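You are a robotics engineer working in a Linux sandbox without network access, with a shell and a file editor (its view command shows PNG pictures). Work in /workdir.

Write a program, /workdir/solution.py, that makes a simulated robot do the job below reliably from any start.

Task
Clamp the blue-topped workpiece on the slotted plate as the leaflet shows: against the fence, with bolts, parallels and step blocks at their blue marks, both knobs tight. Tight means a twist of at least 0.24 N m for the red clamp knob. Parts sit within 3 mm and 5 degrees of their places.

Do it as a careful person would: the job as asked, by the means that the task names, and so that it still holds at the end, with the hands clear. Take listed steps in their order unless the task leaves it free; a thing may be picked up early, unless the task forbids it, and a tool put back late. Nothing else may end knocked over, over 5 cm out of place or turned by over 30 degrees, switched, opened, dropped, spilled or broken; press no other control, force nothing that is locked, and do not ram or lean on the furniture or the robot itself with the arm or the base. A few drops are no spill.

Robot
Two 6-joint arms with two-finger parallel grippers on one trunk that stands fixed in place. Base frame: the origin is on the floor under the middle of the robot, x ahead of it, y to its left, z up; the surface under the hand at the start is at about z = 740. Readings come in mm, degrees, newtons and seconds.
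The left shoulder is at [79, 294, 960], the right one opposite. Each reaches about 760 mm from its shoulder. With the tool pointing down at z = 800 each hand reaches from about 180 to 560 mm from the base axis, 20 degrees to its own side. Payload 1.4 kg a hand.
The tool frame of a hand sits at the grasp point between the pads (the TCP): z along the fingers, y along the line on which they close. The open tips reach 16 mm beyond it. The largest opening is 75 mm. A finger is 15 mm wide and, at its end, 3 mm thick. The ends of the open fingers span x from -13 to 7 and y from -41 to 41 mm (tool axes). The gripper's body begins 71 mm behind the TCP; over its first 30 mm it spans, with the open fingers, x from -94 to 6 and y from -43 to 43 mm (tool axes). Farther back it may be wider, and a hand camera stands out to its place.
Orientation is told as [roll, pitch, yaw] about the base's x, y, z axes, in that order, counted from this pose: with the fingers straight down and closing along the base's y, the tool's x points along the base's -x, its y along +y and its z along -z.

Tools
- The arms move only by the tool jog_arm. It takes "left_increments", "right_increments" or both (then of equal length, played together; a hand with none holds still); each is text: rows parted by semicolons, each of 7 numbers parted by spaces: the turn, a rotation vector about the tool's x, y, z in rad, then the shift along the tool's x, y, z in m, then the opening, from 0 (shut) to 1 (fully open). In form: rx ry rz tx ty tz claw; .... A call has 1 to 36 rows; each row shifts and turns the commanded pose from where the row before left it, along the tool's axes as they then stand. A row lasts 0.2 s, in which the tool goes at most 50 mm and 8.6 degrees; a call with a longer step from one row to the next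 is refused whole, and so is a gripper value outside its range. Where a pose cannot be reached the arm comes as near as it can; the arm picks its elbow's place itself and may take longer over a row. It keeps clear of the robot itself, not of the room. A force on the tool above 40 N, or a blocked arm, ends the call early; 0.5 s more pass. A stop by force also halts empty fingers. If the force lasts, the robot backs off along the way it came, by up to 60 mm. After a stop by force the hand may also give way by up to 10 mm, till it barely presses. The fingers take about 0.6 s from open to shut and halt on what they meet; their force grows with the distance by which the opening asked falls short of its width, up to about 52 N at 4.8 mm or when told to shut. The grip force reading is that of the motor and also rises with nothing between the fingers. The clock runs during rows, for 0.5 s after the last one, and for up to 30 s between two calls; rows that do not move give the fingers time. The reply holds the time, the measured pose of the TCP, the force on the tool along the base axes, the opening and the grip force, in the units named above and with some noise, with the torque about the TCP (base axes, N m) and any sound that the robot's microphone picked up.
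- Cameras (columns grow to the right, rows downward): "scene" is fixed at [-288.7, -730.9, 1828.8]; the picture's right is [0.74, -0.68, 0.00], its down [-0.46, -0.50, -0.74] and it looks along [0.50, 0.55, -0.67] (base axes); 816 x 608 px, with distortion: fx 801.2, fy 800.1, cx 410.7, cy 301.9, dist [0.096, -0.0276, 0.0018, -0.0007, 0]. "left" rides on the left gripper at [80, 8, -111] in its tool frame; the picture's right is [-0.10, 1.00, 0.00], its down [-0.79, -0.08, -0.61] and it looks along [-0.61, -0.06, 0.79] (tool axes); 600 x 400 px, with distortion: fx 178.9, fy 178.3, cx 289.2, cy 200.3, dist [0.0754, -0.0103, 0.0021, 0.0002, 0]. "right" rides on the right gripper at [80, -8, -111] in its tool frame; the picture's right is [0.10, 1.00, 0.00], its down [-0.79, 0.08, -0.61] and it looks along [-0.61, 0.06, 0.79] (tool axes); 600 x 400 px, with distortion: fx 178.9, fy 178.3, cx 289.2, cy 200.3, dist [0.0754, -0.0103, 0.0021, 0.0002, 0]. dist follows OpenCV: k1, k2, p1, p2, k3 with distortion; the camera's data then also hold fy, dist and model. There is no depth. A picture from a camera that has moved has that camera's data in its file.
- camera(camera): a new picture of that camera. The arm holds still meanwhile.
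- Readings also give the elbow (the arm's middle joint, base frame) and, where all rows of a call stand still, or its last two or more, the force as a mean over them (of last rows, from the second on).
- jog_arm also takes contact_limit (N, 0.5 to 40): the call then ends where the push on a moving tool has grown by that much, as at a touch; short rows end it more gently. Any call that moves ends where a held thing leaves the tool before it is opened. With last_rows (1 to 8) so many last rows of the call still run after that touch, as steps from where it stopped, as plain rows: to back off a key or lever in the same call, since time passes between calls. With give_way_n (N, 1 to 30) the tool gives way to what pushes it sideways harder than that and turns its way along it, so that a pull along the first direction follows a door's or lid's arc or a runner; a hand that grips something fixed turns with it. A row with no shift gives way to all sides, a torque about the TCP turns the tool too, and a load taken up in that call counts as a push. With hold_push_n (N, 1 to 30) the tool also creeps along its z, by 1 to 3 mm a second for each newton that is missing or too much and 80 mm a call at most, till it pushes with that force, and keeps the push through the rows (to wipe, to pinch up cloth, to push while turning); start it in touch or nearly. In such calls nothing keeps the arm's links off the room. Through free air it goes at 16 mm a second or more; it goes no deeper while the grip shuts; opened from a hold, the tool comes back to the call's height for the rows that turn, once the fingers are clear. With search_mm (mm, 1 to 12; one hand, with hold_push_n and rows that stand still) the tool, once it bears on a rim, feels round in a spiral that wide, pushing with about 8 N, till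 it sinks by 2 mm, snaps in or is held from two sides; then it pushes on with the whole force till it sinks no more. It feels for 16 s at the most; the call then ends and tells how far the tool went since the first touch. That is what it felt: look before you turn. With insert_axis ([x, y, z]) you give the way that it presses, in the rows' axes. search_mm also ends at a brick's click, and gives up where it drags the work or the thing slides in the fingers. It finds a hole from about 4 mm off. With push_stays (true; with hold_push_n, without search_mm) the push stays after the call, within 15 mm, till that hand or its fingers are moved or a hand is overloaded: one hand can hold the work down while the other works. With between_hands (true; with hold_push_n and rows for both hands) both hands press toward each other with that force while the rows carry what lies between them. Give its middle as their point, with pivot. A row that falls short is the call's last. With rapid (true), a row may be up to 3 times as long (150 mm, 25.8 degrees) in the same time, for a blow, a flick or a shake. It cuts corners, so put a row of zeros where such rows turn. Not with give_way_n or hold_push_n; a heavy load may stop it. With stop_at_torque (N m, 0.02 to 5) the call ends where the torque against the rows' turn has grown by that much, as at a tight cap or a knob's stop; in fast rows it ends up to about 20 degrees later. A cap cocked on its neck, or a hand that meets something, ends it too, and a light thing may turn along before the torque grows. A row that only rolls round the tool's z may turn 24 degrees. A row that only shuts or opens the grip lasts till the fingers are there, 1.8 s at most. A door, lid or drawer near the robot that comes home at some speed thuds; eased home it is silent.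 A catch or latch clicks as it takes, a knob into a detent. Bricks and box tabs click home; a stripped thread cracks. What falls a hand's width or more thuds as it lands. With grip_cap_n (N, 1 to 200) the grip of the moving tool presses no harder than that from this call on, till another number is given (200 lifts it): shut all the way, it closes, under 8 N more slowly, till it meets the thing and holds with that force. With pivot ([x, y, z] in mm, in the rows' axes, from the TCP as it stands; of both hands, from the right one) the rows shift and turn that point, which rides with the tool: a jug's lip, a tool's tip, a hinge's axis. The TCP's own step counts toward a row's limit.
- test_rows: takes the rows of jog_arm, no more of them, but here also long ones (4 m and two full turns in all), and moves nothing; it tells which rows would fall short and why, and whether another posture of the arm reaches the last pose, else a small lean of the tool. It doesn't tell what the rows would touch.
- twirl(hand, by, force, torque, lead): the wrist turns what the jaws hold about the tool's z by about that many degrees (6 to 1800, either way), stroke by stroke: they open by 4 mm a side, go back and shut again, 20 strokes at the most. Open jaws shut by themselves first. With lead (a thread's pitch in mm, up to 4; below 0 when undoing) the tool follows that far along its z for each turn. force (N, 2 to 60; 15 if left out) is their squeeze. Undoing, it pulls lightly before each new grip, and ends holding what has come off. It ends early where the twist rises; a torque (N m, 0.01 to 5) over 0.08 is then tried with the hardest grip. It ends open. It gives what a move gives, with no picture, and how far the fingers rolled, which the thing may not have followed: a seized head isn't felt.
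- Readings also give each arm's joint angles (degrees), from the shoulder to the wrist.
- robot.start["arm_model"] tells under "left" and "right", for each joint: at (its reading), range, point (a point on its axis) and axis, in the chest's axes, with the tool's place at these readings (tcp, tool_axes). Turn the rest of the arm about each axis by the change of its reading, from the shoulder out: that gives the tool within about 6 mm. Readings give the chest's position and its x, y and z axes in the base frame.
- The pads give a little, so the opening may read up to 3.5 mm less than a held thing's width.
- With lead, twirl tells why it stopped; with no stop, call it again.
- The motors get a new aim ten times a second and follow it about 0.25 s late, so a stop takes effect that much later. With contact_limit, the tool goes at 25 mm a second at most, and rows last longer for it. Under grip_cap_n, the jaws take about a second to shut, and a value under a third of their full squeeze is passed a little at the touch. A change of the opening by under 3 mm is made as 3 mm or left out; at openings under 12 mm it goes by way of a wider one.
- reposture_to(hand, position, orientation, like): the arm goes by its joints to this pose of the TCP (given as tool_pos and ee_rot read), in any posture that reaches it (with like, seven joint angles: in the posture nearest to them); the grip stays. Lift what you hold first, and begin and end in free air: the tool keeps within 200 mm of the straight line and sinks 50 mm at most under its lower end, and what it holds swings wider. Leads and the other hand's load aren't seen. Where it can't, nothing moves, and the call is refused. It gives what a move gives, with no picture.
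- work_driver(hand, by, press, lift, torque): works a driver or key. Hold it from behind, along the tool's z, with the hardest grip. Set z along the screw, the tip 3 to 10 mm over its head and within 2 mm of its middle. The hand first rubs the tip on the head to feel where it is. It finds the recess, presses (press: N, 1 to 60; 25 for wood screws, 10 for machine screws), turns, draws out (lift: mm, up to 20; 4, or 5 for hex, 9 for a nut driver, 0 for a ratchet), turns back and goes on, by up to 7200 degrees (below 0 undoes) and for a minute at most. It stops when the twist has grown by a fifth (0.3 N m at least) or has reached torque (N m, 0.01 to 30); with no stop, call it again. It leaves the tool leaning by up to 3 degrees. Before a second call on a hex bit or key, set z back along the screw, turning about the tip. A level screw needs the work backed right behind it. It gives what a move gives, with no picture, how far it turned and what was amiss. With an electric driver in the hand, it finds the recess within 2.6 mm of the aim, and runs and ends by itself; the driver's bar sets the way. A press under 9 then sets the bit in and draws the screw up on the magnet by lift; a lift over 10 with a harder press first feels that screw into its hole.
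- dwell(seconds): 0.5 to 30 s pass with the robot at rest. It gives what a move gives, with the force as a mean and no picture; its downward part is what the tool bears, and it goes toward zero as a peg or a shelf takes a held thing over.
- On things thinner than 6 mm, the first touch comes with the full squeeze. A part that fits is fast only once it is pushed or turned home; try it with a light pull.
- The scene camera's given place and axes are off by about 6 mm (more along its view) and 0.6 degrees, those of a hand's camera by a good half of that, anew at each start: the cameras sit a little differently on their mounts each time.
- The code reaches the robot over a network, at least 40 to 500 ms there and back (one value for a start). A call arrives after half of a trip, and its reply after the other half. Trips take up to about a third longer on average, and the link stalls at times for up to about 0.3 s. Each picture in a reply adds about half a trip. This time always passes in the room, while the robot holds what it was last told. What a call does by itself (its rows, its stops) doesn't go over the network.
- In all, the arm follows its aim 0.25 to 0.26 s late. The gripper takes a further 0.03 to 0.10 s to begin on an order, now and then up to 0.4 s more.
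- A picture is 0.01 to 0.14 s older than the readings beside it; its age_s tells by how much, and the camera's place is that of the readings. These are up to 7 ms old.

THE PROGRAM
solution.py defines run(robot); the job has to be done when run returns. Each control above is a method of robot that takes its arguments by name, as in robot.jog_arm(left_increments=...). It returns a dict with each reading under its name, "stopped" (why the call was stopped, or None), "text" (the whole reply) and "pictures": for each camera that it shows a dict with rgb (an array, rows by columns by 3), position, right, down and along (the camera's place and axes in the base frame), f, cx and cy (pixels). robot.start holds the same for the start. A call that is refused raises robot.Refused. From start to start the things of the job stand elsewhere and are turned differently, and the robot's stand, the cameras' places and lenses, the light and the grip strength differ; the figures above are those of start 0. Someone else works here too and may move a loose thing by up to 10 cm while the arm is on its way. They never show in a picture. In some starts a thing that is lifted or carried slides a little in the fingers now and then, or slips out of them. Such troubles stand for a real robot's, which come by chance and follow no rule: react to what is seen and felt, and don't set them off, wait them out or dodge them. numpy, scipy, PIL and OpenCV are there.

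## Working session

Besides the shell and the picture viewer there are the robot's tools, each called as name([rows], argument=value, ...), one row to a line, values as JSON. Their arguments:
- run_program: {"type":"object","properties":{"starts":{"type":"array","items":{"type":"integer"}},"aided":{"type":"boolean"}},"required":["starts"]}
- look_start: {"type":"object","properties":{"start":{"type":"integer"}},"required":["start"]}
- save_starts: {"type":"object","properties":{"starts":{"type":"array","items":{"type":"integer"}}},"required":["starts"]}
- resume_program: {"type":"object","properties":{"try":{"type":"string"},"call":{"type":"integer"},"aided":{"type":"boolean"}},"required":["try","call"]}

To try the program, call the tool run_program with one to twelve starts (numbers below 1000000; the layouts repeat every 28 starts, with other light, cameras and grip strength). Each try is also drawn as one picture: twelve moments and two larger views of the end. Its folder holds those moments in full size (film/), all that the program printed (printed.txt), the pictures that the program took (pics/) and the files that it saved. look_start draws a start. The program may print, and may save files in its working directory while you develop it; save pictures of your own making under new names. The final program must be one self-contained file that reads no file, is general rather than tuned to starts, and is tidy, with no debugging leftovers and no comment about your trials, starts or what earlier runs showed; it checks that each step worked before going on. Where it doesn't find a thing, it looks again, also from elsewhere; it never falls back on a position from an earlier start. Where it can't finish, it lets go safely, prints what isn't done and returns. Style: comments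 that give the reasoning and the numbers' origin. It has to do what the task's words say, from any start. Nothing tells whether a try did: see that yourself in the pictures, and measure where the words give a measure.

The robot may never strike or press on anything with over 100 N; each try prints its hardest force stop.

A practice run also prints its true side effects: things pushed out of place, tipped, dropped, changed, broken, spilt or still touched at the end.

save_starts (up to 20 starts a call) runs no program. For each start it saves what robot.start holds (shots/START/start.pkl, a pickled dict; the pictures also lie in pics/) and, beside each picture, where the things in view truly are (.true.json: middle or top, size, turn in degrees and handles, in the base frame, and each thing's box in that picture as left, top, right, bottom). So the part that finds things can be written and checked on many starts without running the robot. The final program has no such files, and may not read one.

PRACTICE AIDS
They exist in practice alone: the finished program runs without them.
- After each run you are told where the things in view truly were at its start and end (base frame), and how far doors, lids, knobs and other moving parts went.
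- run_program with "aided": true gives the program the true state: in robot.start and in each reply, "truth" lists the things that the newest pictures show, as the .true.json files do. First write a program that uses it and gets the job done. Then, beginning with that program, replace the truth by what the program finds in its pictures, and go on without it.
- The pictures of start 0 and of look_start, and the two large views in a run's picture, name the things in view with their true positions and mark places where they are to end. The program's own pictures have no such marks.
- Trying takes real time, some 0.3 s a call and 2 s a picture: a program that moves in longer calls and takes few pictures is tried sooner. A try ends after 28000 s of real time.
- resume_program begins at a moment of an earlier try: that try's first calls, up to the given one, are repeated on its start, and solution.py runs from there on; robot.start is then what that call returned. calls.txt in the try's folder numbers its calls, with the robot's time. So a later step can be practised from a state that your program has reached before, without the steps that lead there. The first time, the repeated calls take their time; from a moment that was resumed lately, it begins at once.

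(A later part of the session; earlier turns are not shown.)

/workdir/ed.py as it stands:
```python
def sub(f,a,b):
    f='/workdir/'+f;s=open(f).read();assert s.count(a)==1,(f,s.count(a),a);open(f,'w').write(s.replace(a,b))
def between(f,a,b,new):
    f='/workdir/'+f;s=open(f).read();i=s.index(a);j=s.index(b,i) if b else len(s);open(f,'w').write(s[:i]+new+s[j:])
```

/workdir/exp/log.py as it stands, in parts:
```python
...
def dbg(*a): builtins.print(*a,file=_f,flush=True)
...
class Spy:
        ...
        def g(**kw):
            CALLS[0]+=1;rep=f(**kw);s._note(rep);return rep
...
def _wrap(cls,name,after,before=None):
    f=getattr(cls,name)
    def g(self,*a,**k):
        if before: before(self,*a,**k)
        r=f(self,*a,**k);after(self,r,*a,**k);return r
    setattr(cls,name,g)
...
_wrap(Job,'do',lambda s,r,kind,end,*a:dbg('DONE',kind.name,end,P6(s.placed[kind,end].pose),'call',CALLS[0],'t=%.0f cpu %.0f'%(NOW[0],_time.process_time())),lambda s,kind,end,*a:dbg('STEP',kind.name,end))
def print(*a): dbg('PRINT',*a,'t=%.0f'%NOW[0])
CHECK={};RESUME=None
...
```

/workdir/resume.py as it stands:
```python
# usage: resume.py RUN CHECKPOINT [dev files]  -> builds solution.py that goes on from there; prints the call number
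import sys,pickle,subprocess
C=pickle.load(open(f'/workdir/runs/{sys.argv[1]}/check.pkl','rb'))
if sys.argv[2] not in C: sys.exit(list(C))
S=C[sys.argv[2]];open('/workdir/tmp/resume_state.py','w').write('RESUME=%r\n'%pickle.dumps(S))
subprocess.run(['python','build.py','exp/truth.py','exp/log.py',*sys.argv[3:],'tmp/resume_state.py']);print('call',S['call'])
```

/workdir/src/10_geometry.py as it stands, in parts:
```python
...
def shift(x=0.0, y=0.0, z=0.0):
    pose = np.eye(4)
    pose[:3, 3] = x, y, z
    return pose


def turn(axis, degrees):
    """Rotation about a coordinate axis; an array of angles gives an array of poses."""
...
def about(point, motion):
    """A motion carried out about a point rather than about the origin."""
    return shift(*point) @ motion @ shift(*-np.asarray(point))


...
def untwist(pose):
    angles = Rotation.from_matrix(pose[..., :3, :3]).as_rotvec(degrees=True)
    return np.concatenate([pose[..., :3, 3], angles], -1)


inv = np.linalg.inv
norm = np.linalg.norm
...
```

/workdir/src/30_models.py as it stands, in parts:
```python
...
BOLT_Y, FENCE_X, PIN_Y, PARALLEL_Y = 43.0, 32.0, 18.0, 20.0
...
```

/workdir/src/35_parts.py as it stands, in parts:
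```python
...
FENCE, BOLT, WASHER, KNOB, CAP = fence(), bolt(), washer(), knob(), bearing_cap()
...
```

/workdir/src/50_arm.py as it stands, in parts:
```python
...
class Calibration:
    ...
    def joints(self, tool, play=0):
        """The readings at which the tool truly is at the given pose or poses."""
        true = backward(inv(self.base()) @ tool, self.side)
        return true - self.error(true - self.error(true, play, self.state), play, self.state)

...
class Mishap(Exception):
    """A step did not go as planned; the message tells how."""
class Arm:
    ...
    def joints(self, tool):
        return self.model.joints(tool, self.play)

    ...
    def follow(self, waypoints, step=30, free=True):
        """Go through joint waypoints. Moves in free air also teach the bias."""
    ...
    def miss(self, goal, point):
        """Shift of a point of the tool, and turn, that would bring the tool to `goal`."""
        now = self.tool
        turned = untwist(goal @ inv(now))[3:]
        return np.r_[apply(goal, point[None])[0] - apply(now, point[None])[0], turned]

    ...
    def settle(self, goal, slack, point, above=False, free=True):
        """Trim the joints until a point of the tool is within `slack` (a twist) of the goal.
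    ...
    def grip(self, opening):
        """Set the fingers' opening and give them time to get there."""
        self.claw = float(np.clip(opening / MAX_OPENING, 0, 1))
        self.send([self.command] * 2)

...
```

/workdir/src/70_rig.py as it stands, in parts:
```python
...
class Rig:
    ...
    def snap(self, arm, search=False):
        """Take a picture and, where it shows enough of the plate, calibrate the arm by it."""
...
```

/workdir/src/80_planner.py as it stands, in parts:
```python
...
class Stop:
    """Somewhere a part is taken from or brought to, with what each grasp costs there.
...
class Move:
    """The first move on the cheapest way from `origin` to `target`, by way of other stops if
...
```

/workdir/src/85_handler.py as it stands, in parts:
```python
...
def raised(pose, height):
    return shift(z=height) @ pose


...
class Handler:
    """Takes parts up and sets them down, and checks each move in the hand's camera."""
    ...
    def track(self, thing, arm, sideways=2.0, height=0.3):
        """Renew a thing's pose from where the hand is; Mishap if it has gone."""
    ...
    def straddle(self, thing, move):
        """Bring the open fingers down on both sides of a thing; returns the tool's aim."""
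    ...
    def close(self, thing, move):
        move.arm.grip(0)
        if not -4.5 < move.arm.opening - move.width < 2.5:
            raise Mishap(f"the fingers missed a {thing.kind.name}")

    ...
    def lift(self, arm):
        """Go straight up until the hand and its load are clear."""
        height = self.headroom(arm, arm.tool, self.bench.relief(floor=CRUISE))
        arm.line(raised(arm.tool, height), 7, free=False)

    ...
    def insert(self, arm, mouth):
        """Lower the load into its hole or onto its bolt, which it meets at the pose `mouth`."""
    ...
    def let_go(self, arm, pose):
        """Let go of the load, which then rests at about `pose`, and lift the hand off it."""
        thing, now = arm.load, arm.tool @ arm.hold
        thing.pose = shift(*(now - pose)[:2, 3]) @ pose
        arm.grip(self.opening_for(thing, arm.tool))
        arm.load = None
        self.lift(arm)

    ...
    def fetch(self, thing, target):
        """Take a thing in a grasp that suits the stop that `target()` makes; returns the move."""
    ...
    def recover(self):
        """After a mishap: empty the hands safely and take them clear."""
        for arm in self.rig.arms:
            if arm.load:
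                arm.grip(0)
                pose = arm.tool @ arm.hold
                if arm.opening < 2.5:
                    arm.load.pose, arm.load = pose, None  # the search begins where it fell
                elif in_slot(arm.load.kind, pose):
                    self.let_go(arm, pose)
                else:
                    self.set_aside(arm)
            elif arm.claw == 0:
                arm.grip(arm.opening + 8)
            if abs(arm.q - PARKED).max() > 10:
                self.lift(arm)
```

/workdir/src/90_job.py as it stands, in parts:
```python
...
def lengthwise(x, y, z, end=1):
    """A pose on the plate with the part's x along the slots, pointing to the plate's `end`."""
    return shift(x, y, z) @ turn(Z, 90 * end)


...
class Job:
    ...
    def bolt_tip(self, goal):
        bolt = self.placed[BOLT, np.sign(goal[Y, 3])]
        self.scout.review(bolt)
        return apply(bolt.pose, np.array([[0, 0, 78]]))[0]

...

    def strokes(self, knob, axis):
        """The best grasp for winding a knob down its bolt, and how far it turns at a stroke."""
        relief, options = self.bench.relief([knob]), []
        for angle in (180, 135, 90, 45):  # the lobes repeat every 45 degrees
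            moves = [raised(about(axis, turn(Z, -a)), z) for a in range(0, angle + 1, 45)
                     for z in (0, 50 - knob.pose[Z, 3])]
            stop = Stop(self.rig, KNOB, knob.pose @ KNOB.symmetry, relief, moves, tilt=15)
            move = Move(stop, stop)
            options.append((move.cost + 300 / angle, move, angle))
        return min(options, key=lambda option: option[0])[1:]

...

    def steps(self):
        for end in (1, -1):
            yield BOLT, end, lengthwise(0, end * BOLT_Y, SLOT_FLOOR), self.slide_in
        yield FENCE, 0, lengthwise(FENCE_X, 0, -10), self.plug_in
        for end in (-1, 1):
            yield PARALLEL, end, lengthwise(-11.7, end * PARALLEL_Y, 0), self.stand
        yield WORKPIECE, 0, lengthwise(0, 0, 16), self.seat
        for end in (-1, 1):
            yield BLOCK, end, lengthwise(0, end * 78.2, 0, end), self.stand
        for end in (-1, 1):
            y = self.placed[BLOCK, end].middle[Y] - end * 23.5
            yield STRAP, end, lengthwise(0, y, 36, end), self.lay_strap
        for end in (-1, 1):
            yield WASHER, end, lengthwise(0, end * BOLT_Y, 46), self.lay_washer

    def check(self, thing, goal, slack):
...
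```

```bash
cd /workdir && grep -E "^(K|TZ|PRINT|  approach|  push|   track|  !!|   see_load| pick)" runs/023_start0/dbg.txt | cut -c1-165 | sed 's/  */ /g' | awk 'NR<=34 || /^TZ/ || /!!/ {print; next} {a[NR]=$0} END{for(i=NR-16;i<=NR;i++) if(i in a) print a[i]}'
```

```text
 pick knob left cost 1.5 w 30 tilt 0 q [ 63. 42. 98. 38. 89. -33.] hold [ 1. -0. 21. 35. -177. -0.] to (0.7 -43.2 64.3 yaw 45.0 tilt 0.0)
 track knob (-146.8 -49.3 -29.4 yaw 15.5 tilt 0.0) moved [-0.2 0.3 0. 0. -0. -0. ] err [ 0.2 -0.3 0.6] yaw 0
 track knob (-146.9 -49.4 -29.3 yaw 14.6 tilt 0.0) moved [-0.1 -0. 0. -0. -0. -0. ] err [ 0.1 -0.4 0.7] yaw 0
 see_load (-148.1 -48.1 24.0 yaw -120.9 tilt 0.8) err [-0.1 0.8 1. ] yaw 0
 see_load (-0.1 -41.0 81.1 yaw 45.0 tilt 0.8) err [-0.1 -0.1 0.1] yaw -0 T1
 see_load (3.4 -42.7 67.2 yaw 45.7 tilt 0.5) err [0.3 0.3 0.2] yaw -0 T1
 see_load (0.9 -42.9 64.6 yaw 44.9 tilt 0.4) err [-0.2 0.2 0.6] yaw -0
 approach ->-1.2 (0.2 -42.7 63.1 yaw 44.8 tilt 0.3) F [-3.4, 2.1, -0.1]
 push short [-0.5 -0.2 -2.3] (1.2 -43.0 60.6 yaw 45.2 tilt 0.2)
 see_load (1.3 -42.6 60.8 yaw 45.3 tilt 0.1) err [ 0.3 0.4 -0.2] yaw -0 T1
TZ [([400.0, 83.0, 795.0], -91.0, 0), ([401.0, -3.0, 795.0], -90.0, 0), ([401.0, -3.0, 841.0], 136.0, 1)]
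K pressed call 762 miss [-0.6 -0.5 -2.5 0.1 0.1 -0.3] F [-0.4, 0.7, 1.4] T [-0.01, 0.06, -0.02] w 29.4 52.2
K turned call 763 miss [ 0.9 0.7 -2.8 0. 0.1 0.3] F [-6.6, 4.2, -0.8] T [0.03, -0.04, 0.03] w 29.4 51.9
 see_load (0.5 -43.1 61.1 yaw -0.2 tilt 0.2) err [ 0.5 -0.1 0.1] yaw -0 T1
TZ [([400.0, 83.0, 795.0], -91.0, 0), ([401.0, -3.0, 795.0], -90.0, 0), ([400.0, -3.0, 841.0], 90.0, 1)]
K turned call 765 miss [ 0.7 0.5 -3.1 0.3 0.1 -0.1] F [-5.7, 5.6, -0.6] T [-0.01, -0.01, 0.07] w 29.4 51.9
 see_load (-0.1 -43.5 61.3 yaw -44.8 tilt 0.2) err [-0.1 0.6 0.3] yaw -0 T1
TZ [([400.0, 83.0, 795.0], -91.0, 0), ([400.0, -3.0, 795.0], -90.0, 0), ([400.0, -4.0, 841.0], 46.0, 1)]
 track knob (-1.5 -42.0 61.3 yaw -44.5 tilt 0.2) moved [-2. 0.1 -0. -0. 0. 0. ] err [-2.5 1.1 5.3] yaw 0
TZ [([400.0, 83.0, 795.0], -91.0, 0), ([401.0, -3.0, 795.0], -90.0, 0), ([401.0, -3.0, 836.0], 45.0, 0)]
 pick knob left cost 2.1 w 30 tilt 0 q [ 37. 41. 77. 60. 89. 104.] hold [ 1. -0. 21. 35. -177. -0.] to (0.7 -43.2 61.3 yaw 45.5 tilt 0.0)
 track knob (-0.6 -45.5 61.3 yaw -45.0 tilt 0.0) moved [ 0.7 -2.6 -0.1 -0. -0. -0. ] err [-1.6 -2.4 5.3] yaw 0
 track knob (-0.8 -45.7 61.2 yaw -45.5 tilt 0.0) moved [ 0. -0.3 -0. -0. 0. -0. ] err [-1.8 -2.7 5.2] yaw -0
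K grip call 782 miss [ 1.9 -1.1 0.5 -0.1 -0.5 -0.2] F [-1.3, 0.2, 0.0] T [-0.06, -0.01, -0.06] w 30.0 23.6
K wound 0 call 783 miss [ 0.2 -0.8 0.5 -0.3 -0.3 -0.5] F [-6.0, 6.3, 0.4] T [0.05, -0.02, 0.07] w 30.0 24.4
K wound 0 call 784 miss [-0.4 1.1 0.4 -0.1 0.4 -0.4] F [5.6, -5.2, 1.1] T [-0.02, -0.04, 0.05] w 29.7 23.2
 track knob (-1.4 -45.7 59.8 yaw -46.2 tilt 0.0) moved [-0.4 -0.5 -1.4 -0. -0. -0. ] err [-1.4 -2.7 3.8] yaw -0
TZ [([400.0, 83.0, 795.0], -91.0, 0), ([400.0, -3.0, 795.0], -94.0, 0), ([400.0, -3.0, 836.0], -134.0, 0)]
K grip call 790 miss [ 0.2 0.1 0.2 -0.5 0.5 -0.1] F [-0.6, -1.0, 0.9] T [-0.11, -0.02, 0.04] w 29.7 23.6
K wound 1 call 791 miss [ 0.6 0.3 -0.3 -0. -0.4 -0.3] F [-10.1, 9.8, 0.3] T [-0.01, -0.06, 0.07] w 29.7 23.9
K wound 1 call 792 miss [ 0.9 -0.4 -0.1 -0.1 -0.1 -0.3] F [5.1, -4.2, 0.6] T [0.01, 0.08, 0.1] w 29.7 24.2
 track knob (-1.5 -45.5 59.6 yaw -46.5 tilt 0.1) moved [-0.2 0.1 -0.3 -0. -0. -0. ] err [-1.5 -2.4 4.6] yaw -0
TZ [([400.0, 83.0, 795.0], -91.0, 0), ([400.0, -3.0, 795.0], -95.0, 0), ([400.0, -3.0, 835.0], 47.0, 0)]
K grip call 796 miss [ 0.7 -0.2 -0.1 -0.2 0.2 -0.1] F [4.3, -3.1, -0.9] T [-0.06, 0.01, -0.05] w 29.7 25.0
TZ [([400.0, 83.0, 795.0], -91.0, 0), ([400.0, -2.0, 795.0], -95.0, 0), ([400.0, -2.0, 835.0], -132.0, 0)]
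TZ [([400.0, 83.0, 795.0], -91.0, 0), ([400.0, -3.0, 795.0], -95.0, 0), ([400.0, -3.0, 834.0], 48.0, 0)]
TZ [([400.0, 83.0, 795.0], -91.0, 0), ([400.0, -3.0, 795.0], -95.0, 0), ([400.0, -3.0, 833.0], -131.0, 0)]
TZ [([400.0, 83.0, 795.0], -91.0, 0), ([400.0, -3.0, 795.0], -95.0, 0), ([400.0, -3.0, 833.0], 51.0, 0)]
TZ [([400.0, 83.0, 795.0], -91.0, 0), ([400.0, -3.0, 795.0], -95.0, 0), ([400.0, -3.0, 832.0], -129.0, 0)]
TZ [([400.0, 83.0, 795.0], -91.0, 0), ([400.0, -3.0, 795.0], -95.0, 0), ([400.0, -3.0, 831.0], 51.0, 0)]
TZ [([400.0, 83.0, 795.0], -91.0, 0), ([400.0, -3.0, 795.0], -94.0, 0), ([400.0, -3.0, 831.0], -127.0, 0)]
TZ [([400.0, 83.0, 795.0], -91.0, 0), ([400.0, -3.0, 795.0], -95.0, 0), ([400.0, -3.0, 830.0], 53.0, 0)]
TZ [([400.0, 83.0, 795.0], -91.0, 0), ([400.0, -2.0, 795.0], -93.0, 0), ([400.0, -2.0, 830.0], -125.0, 0)]
TZ [([400.0, 83.0, 795.0], -91.0, 0), ([400.0, -2.0, 796.0], -95.0, 0), ([400.0, -2.0, 830.0], 56.0, 0)]
TZ [([400.0, 83.0, 795.0], -91.0, 0), ([400.0, -2.0, 796.0], -95.0, 0), ([400.0, -2.0, 830.0], -93.0, 0)]
 !! MISHAP the left arm was stopped (stopped in row 4 (left hand): the held thing left the tool; the commanded pose is now the measured one) [41.4 57.21 48.89 68.1
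 !! send left [ 0.15 2.32 3.42 -4.21 -0. 0.5 ] [40.91 46.72 69.12 55.41 90.41 16.71] [] [-8.8, 6.7, -14.2] t=1730
 !! send left [-0.09 2.19 3.72 -4.41 -0.19 0.24] [41.06 49.05 64.8 59.67 90.91 19.31] [] [-9.3, 8.5, -14.5] t=1738
 !! send left [ -5.74 -4.56 -3.83 -10.38 15.84 -3.22] [ 49.64 30.37 102.36 18.98 104.59 -0.79] [] [17.0, 8.2, 12.8] t=1741
K grip call 863 miss [ 0.3 -0.4 0.4 0.3 0.2 -0.2] F [1.6, -1.1, -0.9] T [-0.03, -0.01, 0.02] w 29.4 24.3
K wound 12 call 864 miss [ 0.9 -0.9 -0.7 -0.4 -0.7 -1.7] F [1.8, -2.3, 0.1] T [0.2, -0.02, 0.24] w 29.7 24.1
K wound 12 call 865 miss [ 1.5 1. -0.4 0.6 0. -2.4] F [2.1, -2.5, -0.5] T [-0.05, -0.16, 0.44] w 29.4 23.8
 track knob (-1.8 -45.0 54.5 yaw -42.4 tilt 0.3) moved [-0.5 -0. -0.3 -0. -0. -0. ] err [-1.8 -3. 4.5] yaw 0
K grip call 871 miss [0.7 0.1 0.1 0. 0.2 0. ] F [1.6, -1.5, -1.1] T [-0.1, -0.04, 0.04] w 29.7 24.2
K wound 13 call 872 miss [-9.8 3.9 -0.9 1.1 1.8 -0.6] F [-4.5, 4.3, 0.4] T [0.01, 0.02, 0.05] w 28.2 10.3
PRINT knob: the left arm was stopped (stopped in row 4 (left hand): the held thing left the tool; the commanded pose is now the measured one) t=1696
 pick knob left cost 1.8 w 30 tilt 8 q [41. 47. 69. 55. 91. 15.] hold [ 0. -0. 20. -175. -35. 11.] to (1.2 -42.7 64.3 yaw 135.0 tilt 0.0)
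 track knob (-0.1 -41.6 50.1 yaw -47.8 tilt 0.3) moved [-0.4 0. 0. -0. 0. 0. ] err [-0.1 0.4 0.1] yaw 0
 track knob (-0.1 -41.7 50.1 yaw -46.6 tilt 0.3) moved [ 0.1 -0. 0. -0. 0. 0. ] err [-0. 0.3 0.1] yaw 0
 see_load SLID (0.2 -41.6 49.7 yaw 133.2 tilt 1.3) err [ 0.4 0.4 -0.3] yaw 0
PRINT knob: the left arm fell short of its aim t=1734
```

```bash
cd /workdir && export OMP_NUM_THREADS=1
python - <<'E'
from ed import *
f='src/90_job.py'
between(f,"    def strokes(self","    def steps(self",'''    def screw_on(self, knob, goal):
        """Set a knob on its bolt, down which it slides by 8 mm to the thread, and wind it tight."""
        handler = self.handler
        if knob.pose is None or norm(knob.pose[:3, 3] - goal[:3, 3]) > 16:
            arm, pose = self.fetch(knob, shift(*self.bolt_tip(goal)), tilt=20)
            handler.insert(arm, pose)
            handler.let_go(arm, raised(pose, -8))
            handler.track(knob, arm, 0.8, 3)
        Winder(handler, knob, goal).tighten()

''')
sub(f,'''            yield WASHER, end, lengthwise(0, end * BOLT_Y, 46), self.lay_washer
''','''            yield WASHER, end, shift(*self.placed[BOLT, end].pose[:2, 3], 46), self.lay_washer
        for end in (-1, 1):
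            yield KNOB, end, shift(0, end * BOLT_Y, 50), self.screw_on
''')
open('src/87_winder.py','w').write('''

# ---------------------------------------------------------------- winding a knob tight

class Winder:
    """Turns a knob stroke by stroke about the place where it has to end.

    The tool's z lies beside the wrist's axis and is read some degrees wrong, so the strokes are
    made with the whole, calibrated arm. Each grip also draws the loose bolt to its mark.
    """

    TIGHT = 0.42  # N m over the free-running reading; well above the 0.24 that is asked for
    OPENING = 48.0  # the lobes span 32 mm
    # It takes six turns of 1.25 mm to take up the play; twice that means something is wrong.
    MOST_TURNS = 12

    def __init__(self, handler, knob, goal):
        self.handler, self.knob, self.axis = handler, knob, goal[:3, 3]
        heading = untwist(knob.pose)[5]
        seated = raised(goal, 1.5) @ turn(Z, heading)
        relief, options = handler.bench.relief([knob]), []
        for stroke in (180, 135, 90, 45):  # the lobes repeat every 45 degrees
            moves = [about(self.axis, turn(Z, -angle)) for angle in range(45, stroke + 1, 45)]
            stop = Stop(handler.rig, KNOB, seated @ KNOB.symmetry, relief, moves, tilt=15)
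            move = Move(stop, stop)
            options.append((move.cost + 300 / stroke, stroke, move))
        cost, self.stroke, self.move = min(options, key=lambda option: option[0])
        if np.isinf(cost):
            raise Mishap("no arm can turn a knob at its place")
        self.arm, self.home = self.move.arm, self.move.start @ inv(self.move.hold)

    def tool(self, angle):
        return about(self.axis, turn(Z, -angle)) @ self.home

    def swing(self, start, end, free):
        angles = np.linspace(start, end, int(np.ceil(abs(end - start) / 7.5)) + 1)[1:]
        self.arm.follow(self.arm.joints(self.tool(angles)), 40, free)

    def torque(self):
        return self.arm.reply[self.arm.name + "_wrist_torque"][Z]

    def wind(self, idle):
        """One stroke; returns whether the knob is tight. `idle` holds, for each angle of the
        stroke, the least torque yet read there, which is the arm's own friction."""
        angle, step = 0, 45
        while angle < self.stroke:
            self.swing(angle, angle + step, free=False)
            angle += step
            mark = 45 * int(np.ceil(angle / 45))
            idle[mark] = min(idle.get(mark, 0.15), max(self.torque(), 0.05))
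            twist_felt = self.torque() - idle[mark]
            # The twist grows by about 0.15 N m in 45 degrees, so the end is neared in less.
            if twist_felt > self.TIGHT:
                return True
            if twist_felt > 0.15:
                step = 15
        return False

    def tighten(self):
        handler, arm, knob, idle = self.handler, self.arm, self.knob, {}
        handler.straddle(knob, self.move)
        for _ in range(self.MOST_TURNS * 360 // self.stroke):
            arm.settle(self.home, [0.9, 0.9, 2, 1.5, 1.5, 3], handler.PAD_MIDDLE)
            handler.close(knob, self.move)
            tight = self.wind(idle)
            arm.grip(self.OPENING)
            if tight:
                break
            self.swing(self.stroke, 0, free=True)
            handler.rig.snap(arm)
        else:
            raise Mishap("a knob does not get tight")
        handler.lift(arm)
        knob.pose = shift(*self.axis) @ turn(Z, untwist(arm.tool @ self.move.hold)[5])
        handler.track(knob, arm, 0.8, 1.5)
''')
sub('src/85_handler.py','''            elif arm.claw == 0:
                arm.grip(arm.opening + 8)''','''            elif arm.claw == 0:
                arm.grip(arm.opening + 10)''')
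sub('exp/log.py',"def print(*a)","_wrap(Winder,'swing',lambda s,r,a,b,free:free or dbg('   wind %d'%b,'miss',s.arm.miss(s.tool(b),Handler.PAD_MIDDLE).round(1),'F',s.arm.reply[s.arm.name+'_force'],'T',s.arm.reply[s.arm.name+'_wrist_torque'],'w',s.arm.opening))\ndef print(*a)")
E
cat > exp/knob2.py <<'E'
_ti=Winder.__init__
def _tiw(self,h,k,g):
    _ti(self,h,k,g);self.TIGHT=0.42 if g[1,3]<0 else 2.0;self.MOST_TURNS=8
Winder.__init__=_tiw
def _rec(self): raise RuntimeError('stop')
Handler.recover=_rec
E
python resume.py 022_start0 last exp/knob2.py
```

```text
call 730
```

resume_program(try="022_start0", call=730, aided=true)

```text
start 0: the program ran to its end; ended at 2260 s after 425 calls; force stops 0; side effects: none; picture: runs/024_start0/film.png
truly, at the start (base frame, mm): stop fence middle [513.0, -128.0, 759.0], turned -157.0 degrees; blue-topped workpiece middle [262.0, 321.0, 750.0], turned 96.0 degrees; slot bolt middle [532.0, -226.0, 787.0], turned -93.0 degrees; short parallel middle [271.0, 242.0, 748.0], turned 72.0 degrees; tall step block middle [543.0, 124.0, 762.0], turned 83.0 degrees; strap clamp middle [409.0, 266.0, 745.0], turned -82.0 degrees; thick washer middle [382.0, -218.0, 759.0], turned -93.0 degrees; slot bolt middle [529.0, -294.0, 787.0], turned -93.0 degrees; short parallel middle [352.0, 281.0, 748.0], turned -173.0 degrees; tall step block middle [645.0, 345.0, 762.0], turned -131.0 degrees; strap clamp middle [538.0, 216.0, 745.0], turned -94.0 degrees; thick washer middle [379.0, -286.0, 759.0], turned -93.0 degrees; red clamp knob middle [253.0, -9.0, 750.0], turned -31.0 degrees; red clamp knob middle [317.0, -272.0, 758.0], turned 178.0 degrees; short gib strip middle [273.0, -486.0, 751.0], turned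 0.0 degrees; long gib strip middle [323.0, -498.0, 751.0], turned 0.0 degrees
truly, at the end (base frame, mm): stop fence middle [432.0, 40.0, 779.0], turned -90.0 degrees; blue-topped workpiece middle [400.0, 39.0, 796.0], turned 90.0 degrees; slot bolt middle [400.0, 85.0, 796.0], turned -98.0 degrees; short parallel middle [389.0, 21.0, 778.0], turned -90.0 degrees; tall step block middle [400.0, -38.0, 792.0], turned -90.0 degrees; strap clamp middle [400.0, 94.0, 811.0], turned 90.0 degrees; thick washer middle [400.0, -4.0, 818.0], turned 117.0 degrees; slot bolt middle [400.0, -4.0, 796.0], turned -95.0 degrees; short parallel middle [388.0, 59.0, 778.0], turned -90.0 degrees; tall step block middle [400.0, 118.0, 792.0], turned 90.0 degrees; strap clamp middle [400.0, -14.0, 811.0], turned -90.0 degrees; thick washer middle [400.0, 84.0, 818.0], turned -47.0 degrees; red clamp knob middle [400.0, -4.0, 830.0], turned -142.0 degrees; red clamp knob middle [400.0, 85.0, 830.0], turned 40.0 degrees; short gib strip middle [273.0, -486.0, 751.0], turned 0.0 degrees; long gib strip middle [323.0, -498.0, 751.0], turned 0.0 degrees
self): raise RuntimeError('stop')
                    ^^^^^^^^^^^^^^^^^^^^^^^^^^
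RuntimeError: stop
```

```bash
cd /workdir; grep -E "wind|!!|PRINT|DONE" runs/024_start0/dbg.txt | cut -c1-220 | tail -70; wc -l src/*.py
```

```text
   wind 180 miss [-1.4 -1.  -0.2 -0.2  0.1 -0.2] F [5.8, -4.0, 0.0] T [0.04, 0.0, 0.08] w 29.7
   wind 45 miss [-0.4 -0.1  0.3  0.  -0.2 -0.5] F [-4.9, 3.5, 0.2] T [-0.01, -0.06, 0.08] w 29.7
   wind 90 miss [ 0.3  0.4  0.4 -0.1 -0.1 -0.3] F [-5.3, 3.3, 0.0] T [0.02, -0.02, 0.08] w 29.7
   wind 135 miss [-0.2  0.3  0.7 -0.  -0.2 -0.2] F [4.8, -3.3, -0.3] T [0.04, -0.06, 0.08] w 29.7
   wind 180 miss [ 0.3  0.2  1.  -0.2 -0.1 -0.4] F [5.0, -3.9, 0.6] T [0.03, -0.03, 0.09] w 29.7
   wind 45 miss [-0.8  0.6  0.  -0.  -0.3 -0.4] F [0.0, 0.5, -0.3] T [0.04, -0.02, 0.07] w 29.7
   wind 90 miss [ 0.4  0.9  0.3 -0.3 -0.4 -0.1] F [-4.6, 3.4, -0.6] T [-0.04, -0.05, 0.09] w 29.7
   wind 135 miss [-0.2  0.2  0.6 -0.2 -0.5 -0.4] F [4.5, -2.1, 0.0] T [-0.02, 0.04, 0.08] w 29.7
   wind 180 miss [ 0.4  0.   0.6 -0.2 -0.2 -0.2] F [4.9, -1.8, -0.5] T [0.02, 0.03, 0.1] w 29.7
   wind 45 miss [ 0.3 -0.5 -0.3  0.3 -0.4 -0.3] F [-5.6, 3.3, 0.7] T [0.0, -0.01, 0.08] w 29.7
   wind 90 miss [ 0.5 -0.4 -0.3 -0.1 -0.3 -0.2] F [-4.7, 2.9, 0.1] T [0.02, -0.02, 0.08] w 29.7
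   wind 135 miss [ 0.3 -0.4  0.  -0.4 -0.1  0.1] F [0.2, -0.3, -0.1] T [-0.04, -0.01, 0.12] w 29.7
   wind 180 miss [-0.2 -0.7 -0.1 -0.2  0.  -0.2] F [4.4, -2.8, 0.2] T [0.04, 0.0, 0.1] w 29.7
   wind 45 miss [ 0.1 -1.3 -0.1  0.2 -0.3 -0.4] F [-8.3, 4.5, 0.0] T [-0.01, -0.03, 0.06] w 29.7
   wind 90 miss [ 0.3 -0.3 -0.  -0.3 -0.3 -0.1] F [-5.3, 3.7, -0.4] T [0.01, -0.03, 0.06] w 29.7
   wind 135 miss [-0.1 -0.4 -0.  -0.4 -0.2  0.1] F [4.4, -3.3, -0.4] T [0.02, -0.05, 0.04] w 29.7
   wind 180 miss [-0.1 -1.   0.1 -0.2 -0.1 -0.4] F [4.9, -2.6, 1.2] T [0.06, 0.04, 0.09] w 29.7
   wind 45 miss [ 0.8 -0.8 -0.4  0.2 -0.4 -0.4] F [-5.3, 2.8, -0.1] T [-0.02, -0.05, 0.05] w 29.7
   wind 90 miss [ 1.  -0.8 -0.7 -0.3 -0.5  0.2] F [-5.5, 4.2, 0.7] T [0.0, -0.07, 0.12] w 29.7
   wind 135 miss [ 0.7 -1.2 -0.3 -0.4 -0.2  0. ] F [5.5, -3.0, 0.7] T [0.03, 0.02, 0.05] w 29.7
   wind 180 miss [-0.5 -1.6 -0.2 -0.4 -0.2 -0.2] F [4.8, -2.0, -0.5] T [0.11, 0.01, 0.08] w 29.7
   wind 45 miss [ 0.4 -1.3  0.1  0.2 -0.6 -0.2] F [-5.1, 3.5, -0.4] T [-0.02, -0.01, 0.08] w 29.7
   wind 90 miss [ 0.9 -1.   0.3 -0.2 -0.4 -0. ] F [-5.9, 3.0, -0.7] T [0.03, -0.06, 0.09] w 29.7
   wind 135 miss [ 0.2 -1.7  0.  -0.4 -0.3 -0.3] F [5.2, -4.4, 0.9] T [-0.01, 0.02, 0.09] w 29.7
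   wind 180 miss [-0.5 -2.2 -0.1 -0.2 -0.1 -0.3] F [4.2, -3.4, -0.3] T [0.01, 0.04, 0.05] w 29.7
   wind 45 miss [ 1.5 -0.9  0.6 -0.2 -0.6 -0.3] F [-5.2, 2.0, -0.1] T [-0.05, -0.04, 0.1] w 29.7
   wind 90 miss [ 1.5 -2.3  0.8 -0.4 -0.7 -0.2] F [-8.8, 5.5, 0.0] T [-0.13, -0.2, 0.1] w 29.7
   wind 135 miss [ 0.3 -3.   0.8 -0.6 -0.4 -0.7] F [4.3, -1.8, 0.1] T [-0.12, -0.06, 0.11] w 29.7
   wind 180 miss [-0.8 -2.8  1.  -0.5  0.2 -1.1] F [5.3, -2.5, -0.5] T [0.05, 0.03, 0.13] w 29.7
   wind 45 miss [ 1.9 -0.7  0.5 -0.1 -1.  -1. ] F [-5.9, 4.6, 0.7] T [-0.18, -0.21, 0.21] w 29.7
   wind 60 miss [ 2.5 -0.9  0.5 -0.3 -0.9 -1.5] F [-5.9, 3.0, -0.1] T [0.08, 0.15, 0.25] w 29.7
   wind 75 miss [ 2.3 -1.5  0.6 -0.4 -0.7 -1.6] F [-4.4, 3.9, 1.1] T [0.12, 0.15, 0.22] w 29.7
   wind 90 miss [ 1.8 -1.7  0.7 -0.7 -0.7 -1.7] F [-6.1, 4.2, -0.2] T [-0.17, -0.08, 0.27] w 29.7
   wind 105 miss [ 1.6 -2.   0.4 -0.6 -0.5 -1.9] F [-0.4, 1.5, 0.3] T [0.11, -0.07, 0.35] w 29.7
   wind 120 miss [ 1.6 -2.5  1.  -0.4 -0.3 -2.3] F [-1.4, 0.6, -0.4] T [0.11, -0.18, 0.37] w 29.7
   wind 135 miss [ 0.5 -1.8  0.6 -0.4 -0.2 -2.4] F [4.7, -0.8, 0.6] T [0.0, -0.16, 0.35] w 29.4
   wind 150 miss [-0.3 -0.7  0.8  0.   0.  -2.8] F [5.1, -2.6, 0.4] T [0.02, -0.14, 0.36] w 28.8
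   wind 165 miss [ 0.1 -0.6  0.9  0.4 -0.  -3.6] F [1.2, 0.2, 0.1] T [0.05, 0.07, 0.6] w 29.1
   wind 180 miss [-0.8 -2.2  0.5  0.2  0.3 -3. ] F [6.6, -3.8, 0.1] T [0.01, 0.27, 0.48] w 29.7
   wind 45 miss [-0.3 -1.7 -0.3 -0.3 -0.4 -3.9] F [-7.9, 4.8, 0.3] T [-0.17, -0.11, 0.63] w 28.8
   wind 60 miss [ 1.9 -0.8 -0.3 -0.2 -0.7 -3.8] F [-5.4, 2.3, -0.3] T [0.02, -0.02, 0.58] w 29.7
   wind 75 miss [-0.4 -0.5 -0.7 -0.2 -0.  -3.9] F [1.0, -0.1, -0.5] T [0.1, 0.0, 0.61] w 28.8
   wind 90 miss [ 1.5 -1.3 -0.4 -0.4 -0.5 -3.6] F [-5.9, 4.4, -0.1] T [0.09, -0.03, 0.53] w 29.7
   wind 105 miss [-0.7 -0.2 -0.5 -0.   0.1 -3.6] F [2.1, -0.7, 1.2] T [-0.03, -0.05, 0.59] w 28.8
   wind 120 miss [ 0.4 -1.2 -0.1 -0.1  0.1 -4.2] F [5.2, -2.8, 0.6] T [0.07, 0.0, 0.57] w 29.7
   wind 135 miss [-0.5 -0.2 -0.5  0.3  0.4 -3.3] F [6.1, -3.1, -0.6] T [0.03, 0.16, 0.56] w 28.8
   wind 150 miss [-0.1 -1.6 -0.2  0.5  0.3 -3.7] F [5.9, -2.5, 0.4] T [-0.02, 0.02, 0.57] w 29.7
   wind 165 miss [-0.  -0.2 -0.5  0.4  0.4 -3.2] F [5.5, -3.2, 0.6] T [0.02, 0.26, 0.54] w 28.8
   wind 180 miss [-0.6 -2.4 -0.2  0.5  0.3 -3.6] F [5.2, -2.2, 0.0] T [-0.13, 0.16, 0.58] w 29.7
   wind 45 miss [-0.2 -1.7  0.4 -0.3 -0.5 -3.4] F [-5.1, 2.7, -0.1] T [0.06, 0.05, 0.48] w 28.8
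   wind 60 miss [ 1.  -0.7  0.4 -0.4 -0.9 -3.9] F [-4.4, 3.3, 0.1] T [0.04, -0.05, 0.62] w 29.7
   wind 75 miss [-0.3 -1.   0.5 -0.3 -0.5 -3.1] F [-4.5, 3.8, 0.0] T [0.08, -0.09, 0.49] w 28.8
   wind 90 miss [ 1.1 -1.1  0.2 -0.5 -0.7 -4. ] F [-3.9, 4.5, 0.1] T [-0.11, 0.0, 0.58] w 29.7
   wind 105 miss [-0.6 -0.3  0.1 -0.1 -0.1 -2.9] F [3.9, -2.2, -0.1] T [0.11, 0.09, 0.55] w 28.8
   wind 120 miss [-1.1  0.2  0.4 -0.1 -0.  -4. ] F [4.6, -3.4, 0.2] T [0.09, -0.06, 0.6] w 29.7
   wind 135 miss [-0.4 -0.1  0.4 -0.   0.1 -3. ] F [5.1, -2.5, 0.6] T [0.09, -0.07, 0.47] w 28.8
   wind 150 miss [-0.1  0.2  0.5  0.3  0.  -3.5] F [2.2, 0.6, 0.2] T [-0.02, -0.16, 0.6] w 29.7
   wind 165 miss [-0.1  0.3  0.4  0.4  0.2 -2.7] F [5.1, -3.5, -0.3] T [0.03, 0.13, 0.51] w 28.8
   wind 180 miss [ 1.1  3.2  0.1  1.1  0.1 -3.3] F [5.2, -3.4, 0.3] T [0.01, 0.15, 0.59] w 29.7
   wind 45 miss [-0.3 -1.6  0.6 -0.3 -0.4 -2.9] F [-9.1, 4.4, 0.3] T [-0.1, -0.21, 0.5] w 28.8
   wind 60 miss [ 1.4 -0.8  0.6 -0.4 -0.9 -4. ] F [-4.9, 3.9, 0.0] T [-0.05, -0.1, 0.62] w 29.7
   wind 75 miss [-0.4 -0.8  0.4 -0.2 -0.3 -3. ] F [-1.4, 2.7, 0.2] T [-0.01, 0.03, 0.48] w 28.8
   wind 90 miss [ 1.4 -1.3  0.7 -0.5 -0.7 -3.7] F [-8.6, 5.7, 0.2] T [0.07, -0.14, 0.61] w 29.7
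   wind 105 miss [-0.4 -0.4  0.2 -0.2 -0.1 -2.8] F [-1.4, 2.2, 0.2] T [0.0, -0.06, 0.49] w 28.8
   wind 120 miss [-0.2 -0.4  0.7 -0.   0.1 -4. ] F [5.6, -2.0, 0.4] T [0.01, 0.01, 0.61] w 29.7
   wind 135 miss [-0.4 -0.   0.8 -0.   0.2 -2.9] F [5.3, -3.4, 0.5] T [0.01, -0.06, 0.43] w 28.8
   wind 150 miss [-0.  -0.6  0.6  0.  -0.1 -3.5] F [2.0, -1.1, 0.5] T [0.0, -0.17, 0.64] w 29.7
   wind 165 miss [-0.1  0.4  0.5  0.2 -0.  -2.5] F [0.8, 0.1, 0.4] T [-0.05, -0.11, 0.47] w 28.8
   wind 180 miss [ 1.1  3.3  0.6  0.9 -0.  -3.4] F [3.7, -2.1, 0.8] T [-0.01, 0.04, 0.59] w 29.7
PRINT knob: a knob does not get tight t=2259
   115 src/10_geometry.py
   123 src/20_solids.py
    90 src/30_models.py
   243 src/35_parts.py
   167 src/40_vision.py
   235 src/45_finder.py
   289 src/50_arm.py
   121 src/60_bench.py
   179 src/70_rig.py
   116 src/75_scout.py
   170 src/80_planner.py
   245 src/85_handler.py
    75 src/87_winder.py
   198 src/90_job.py
  2366 total
```

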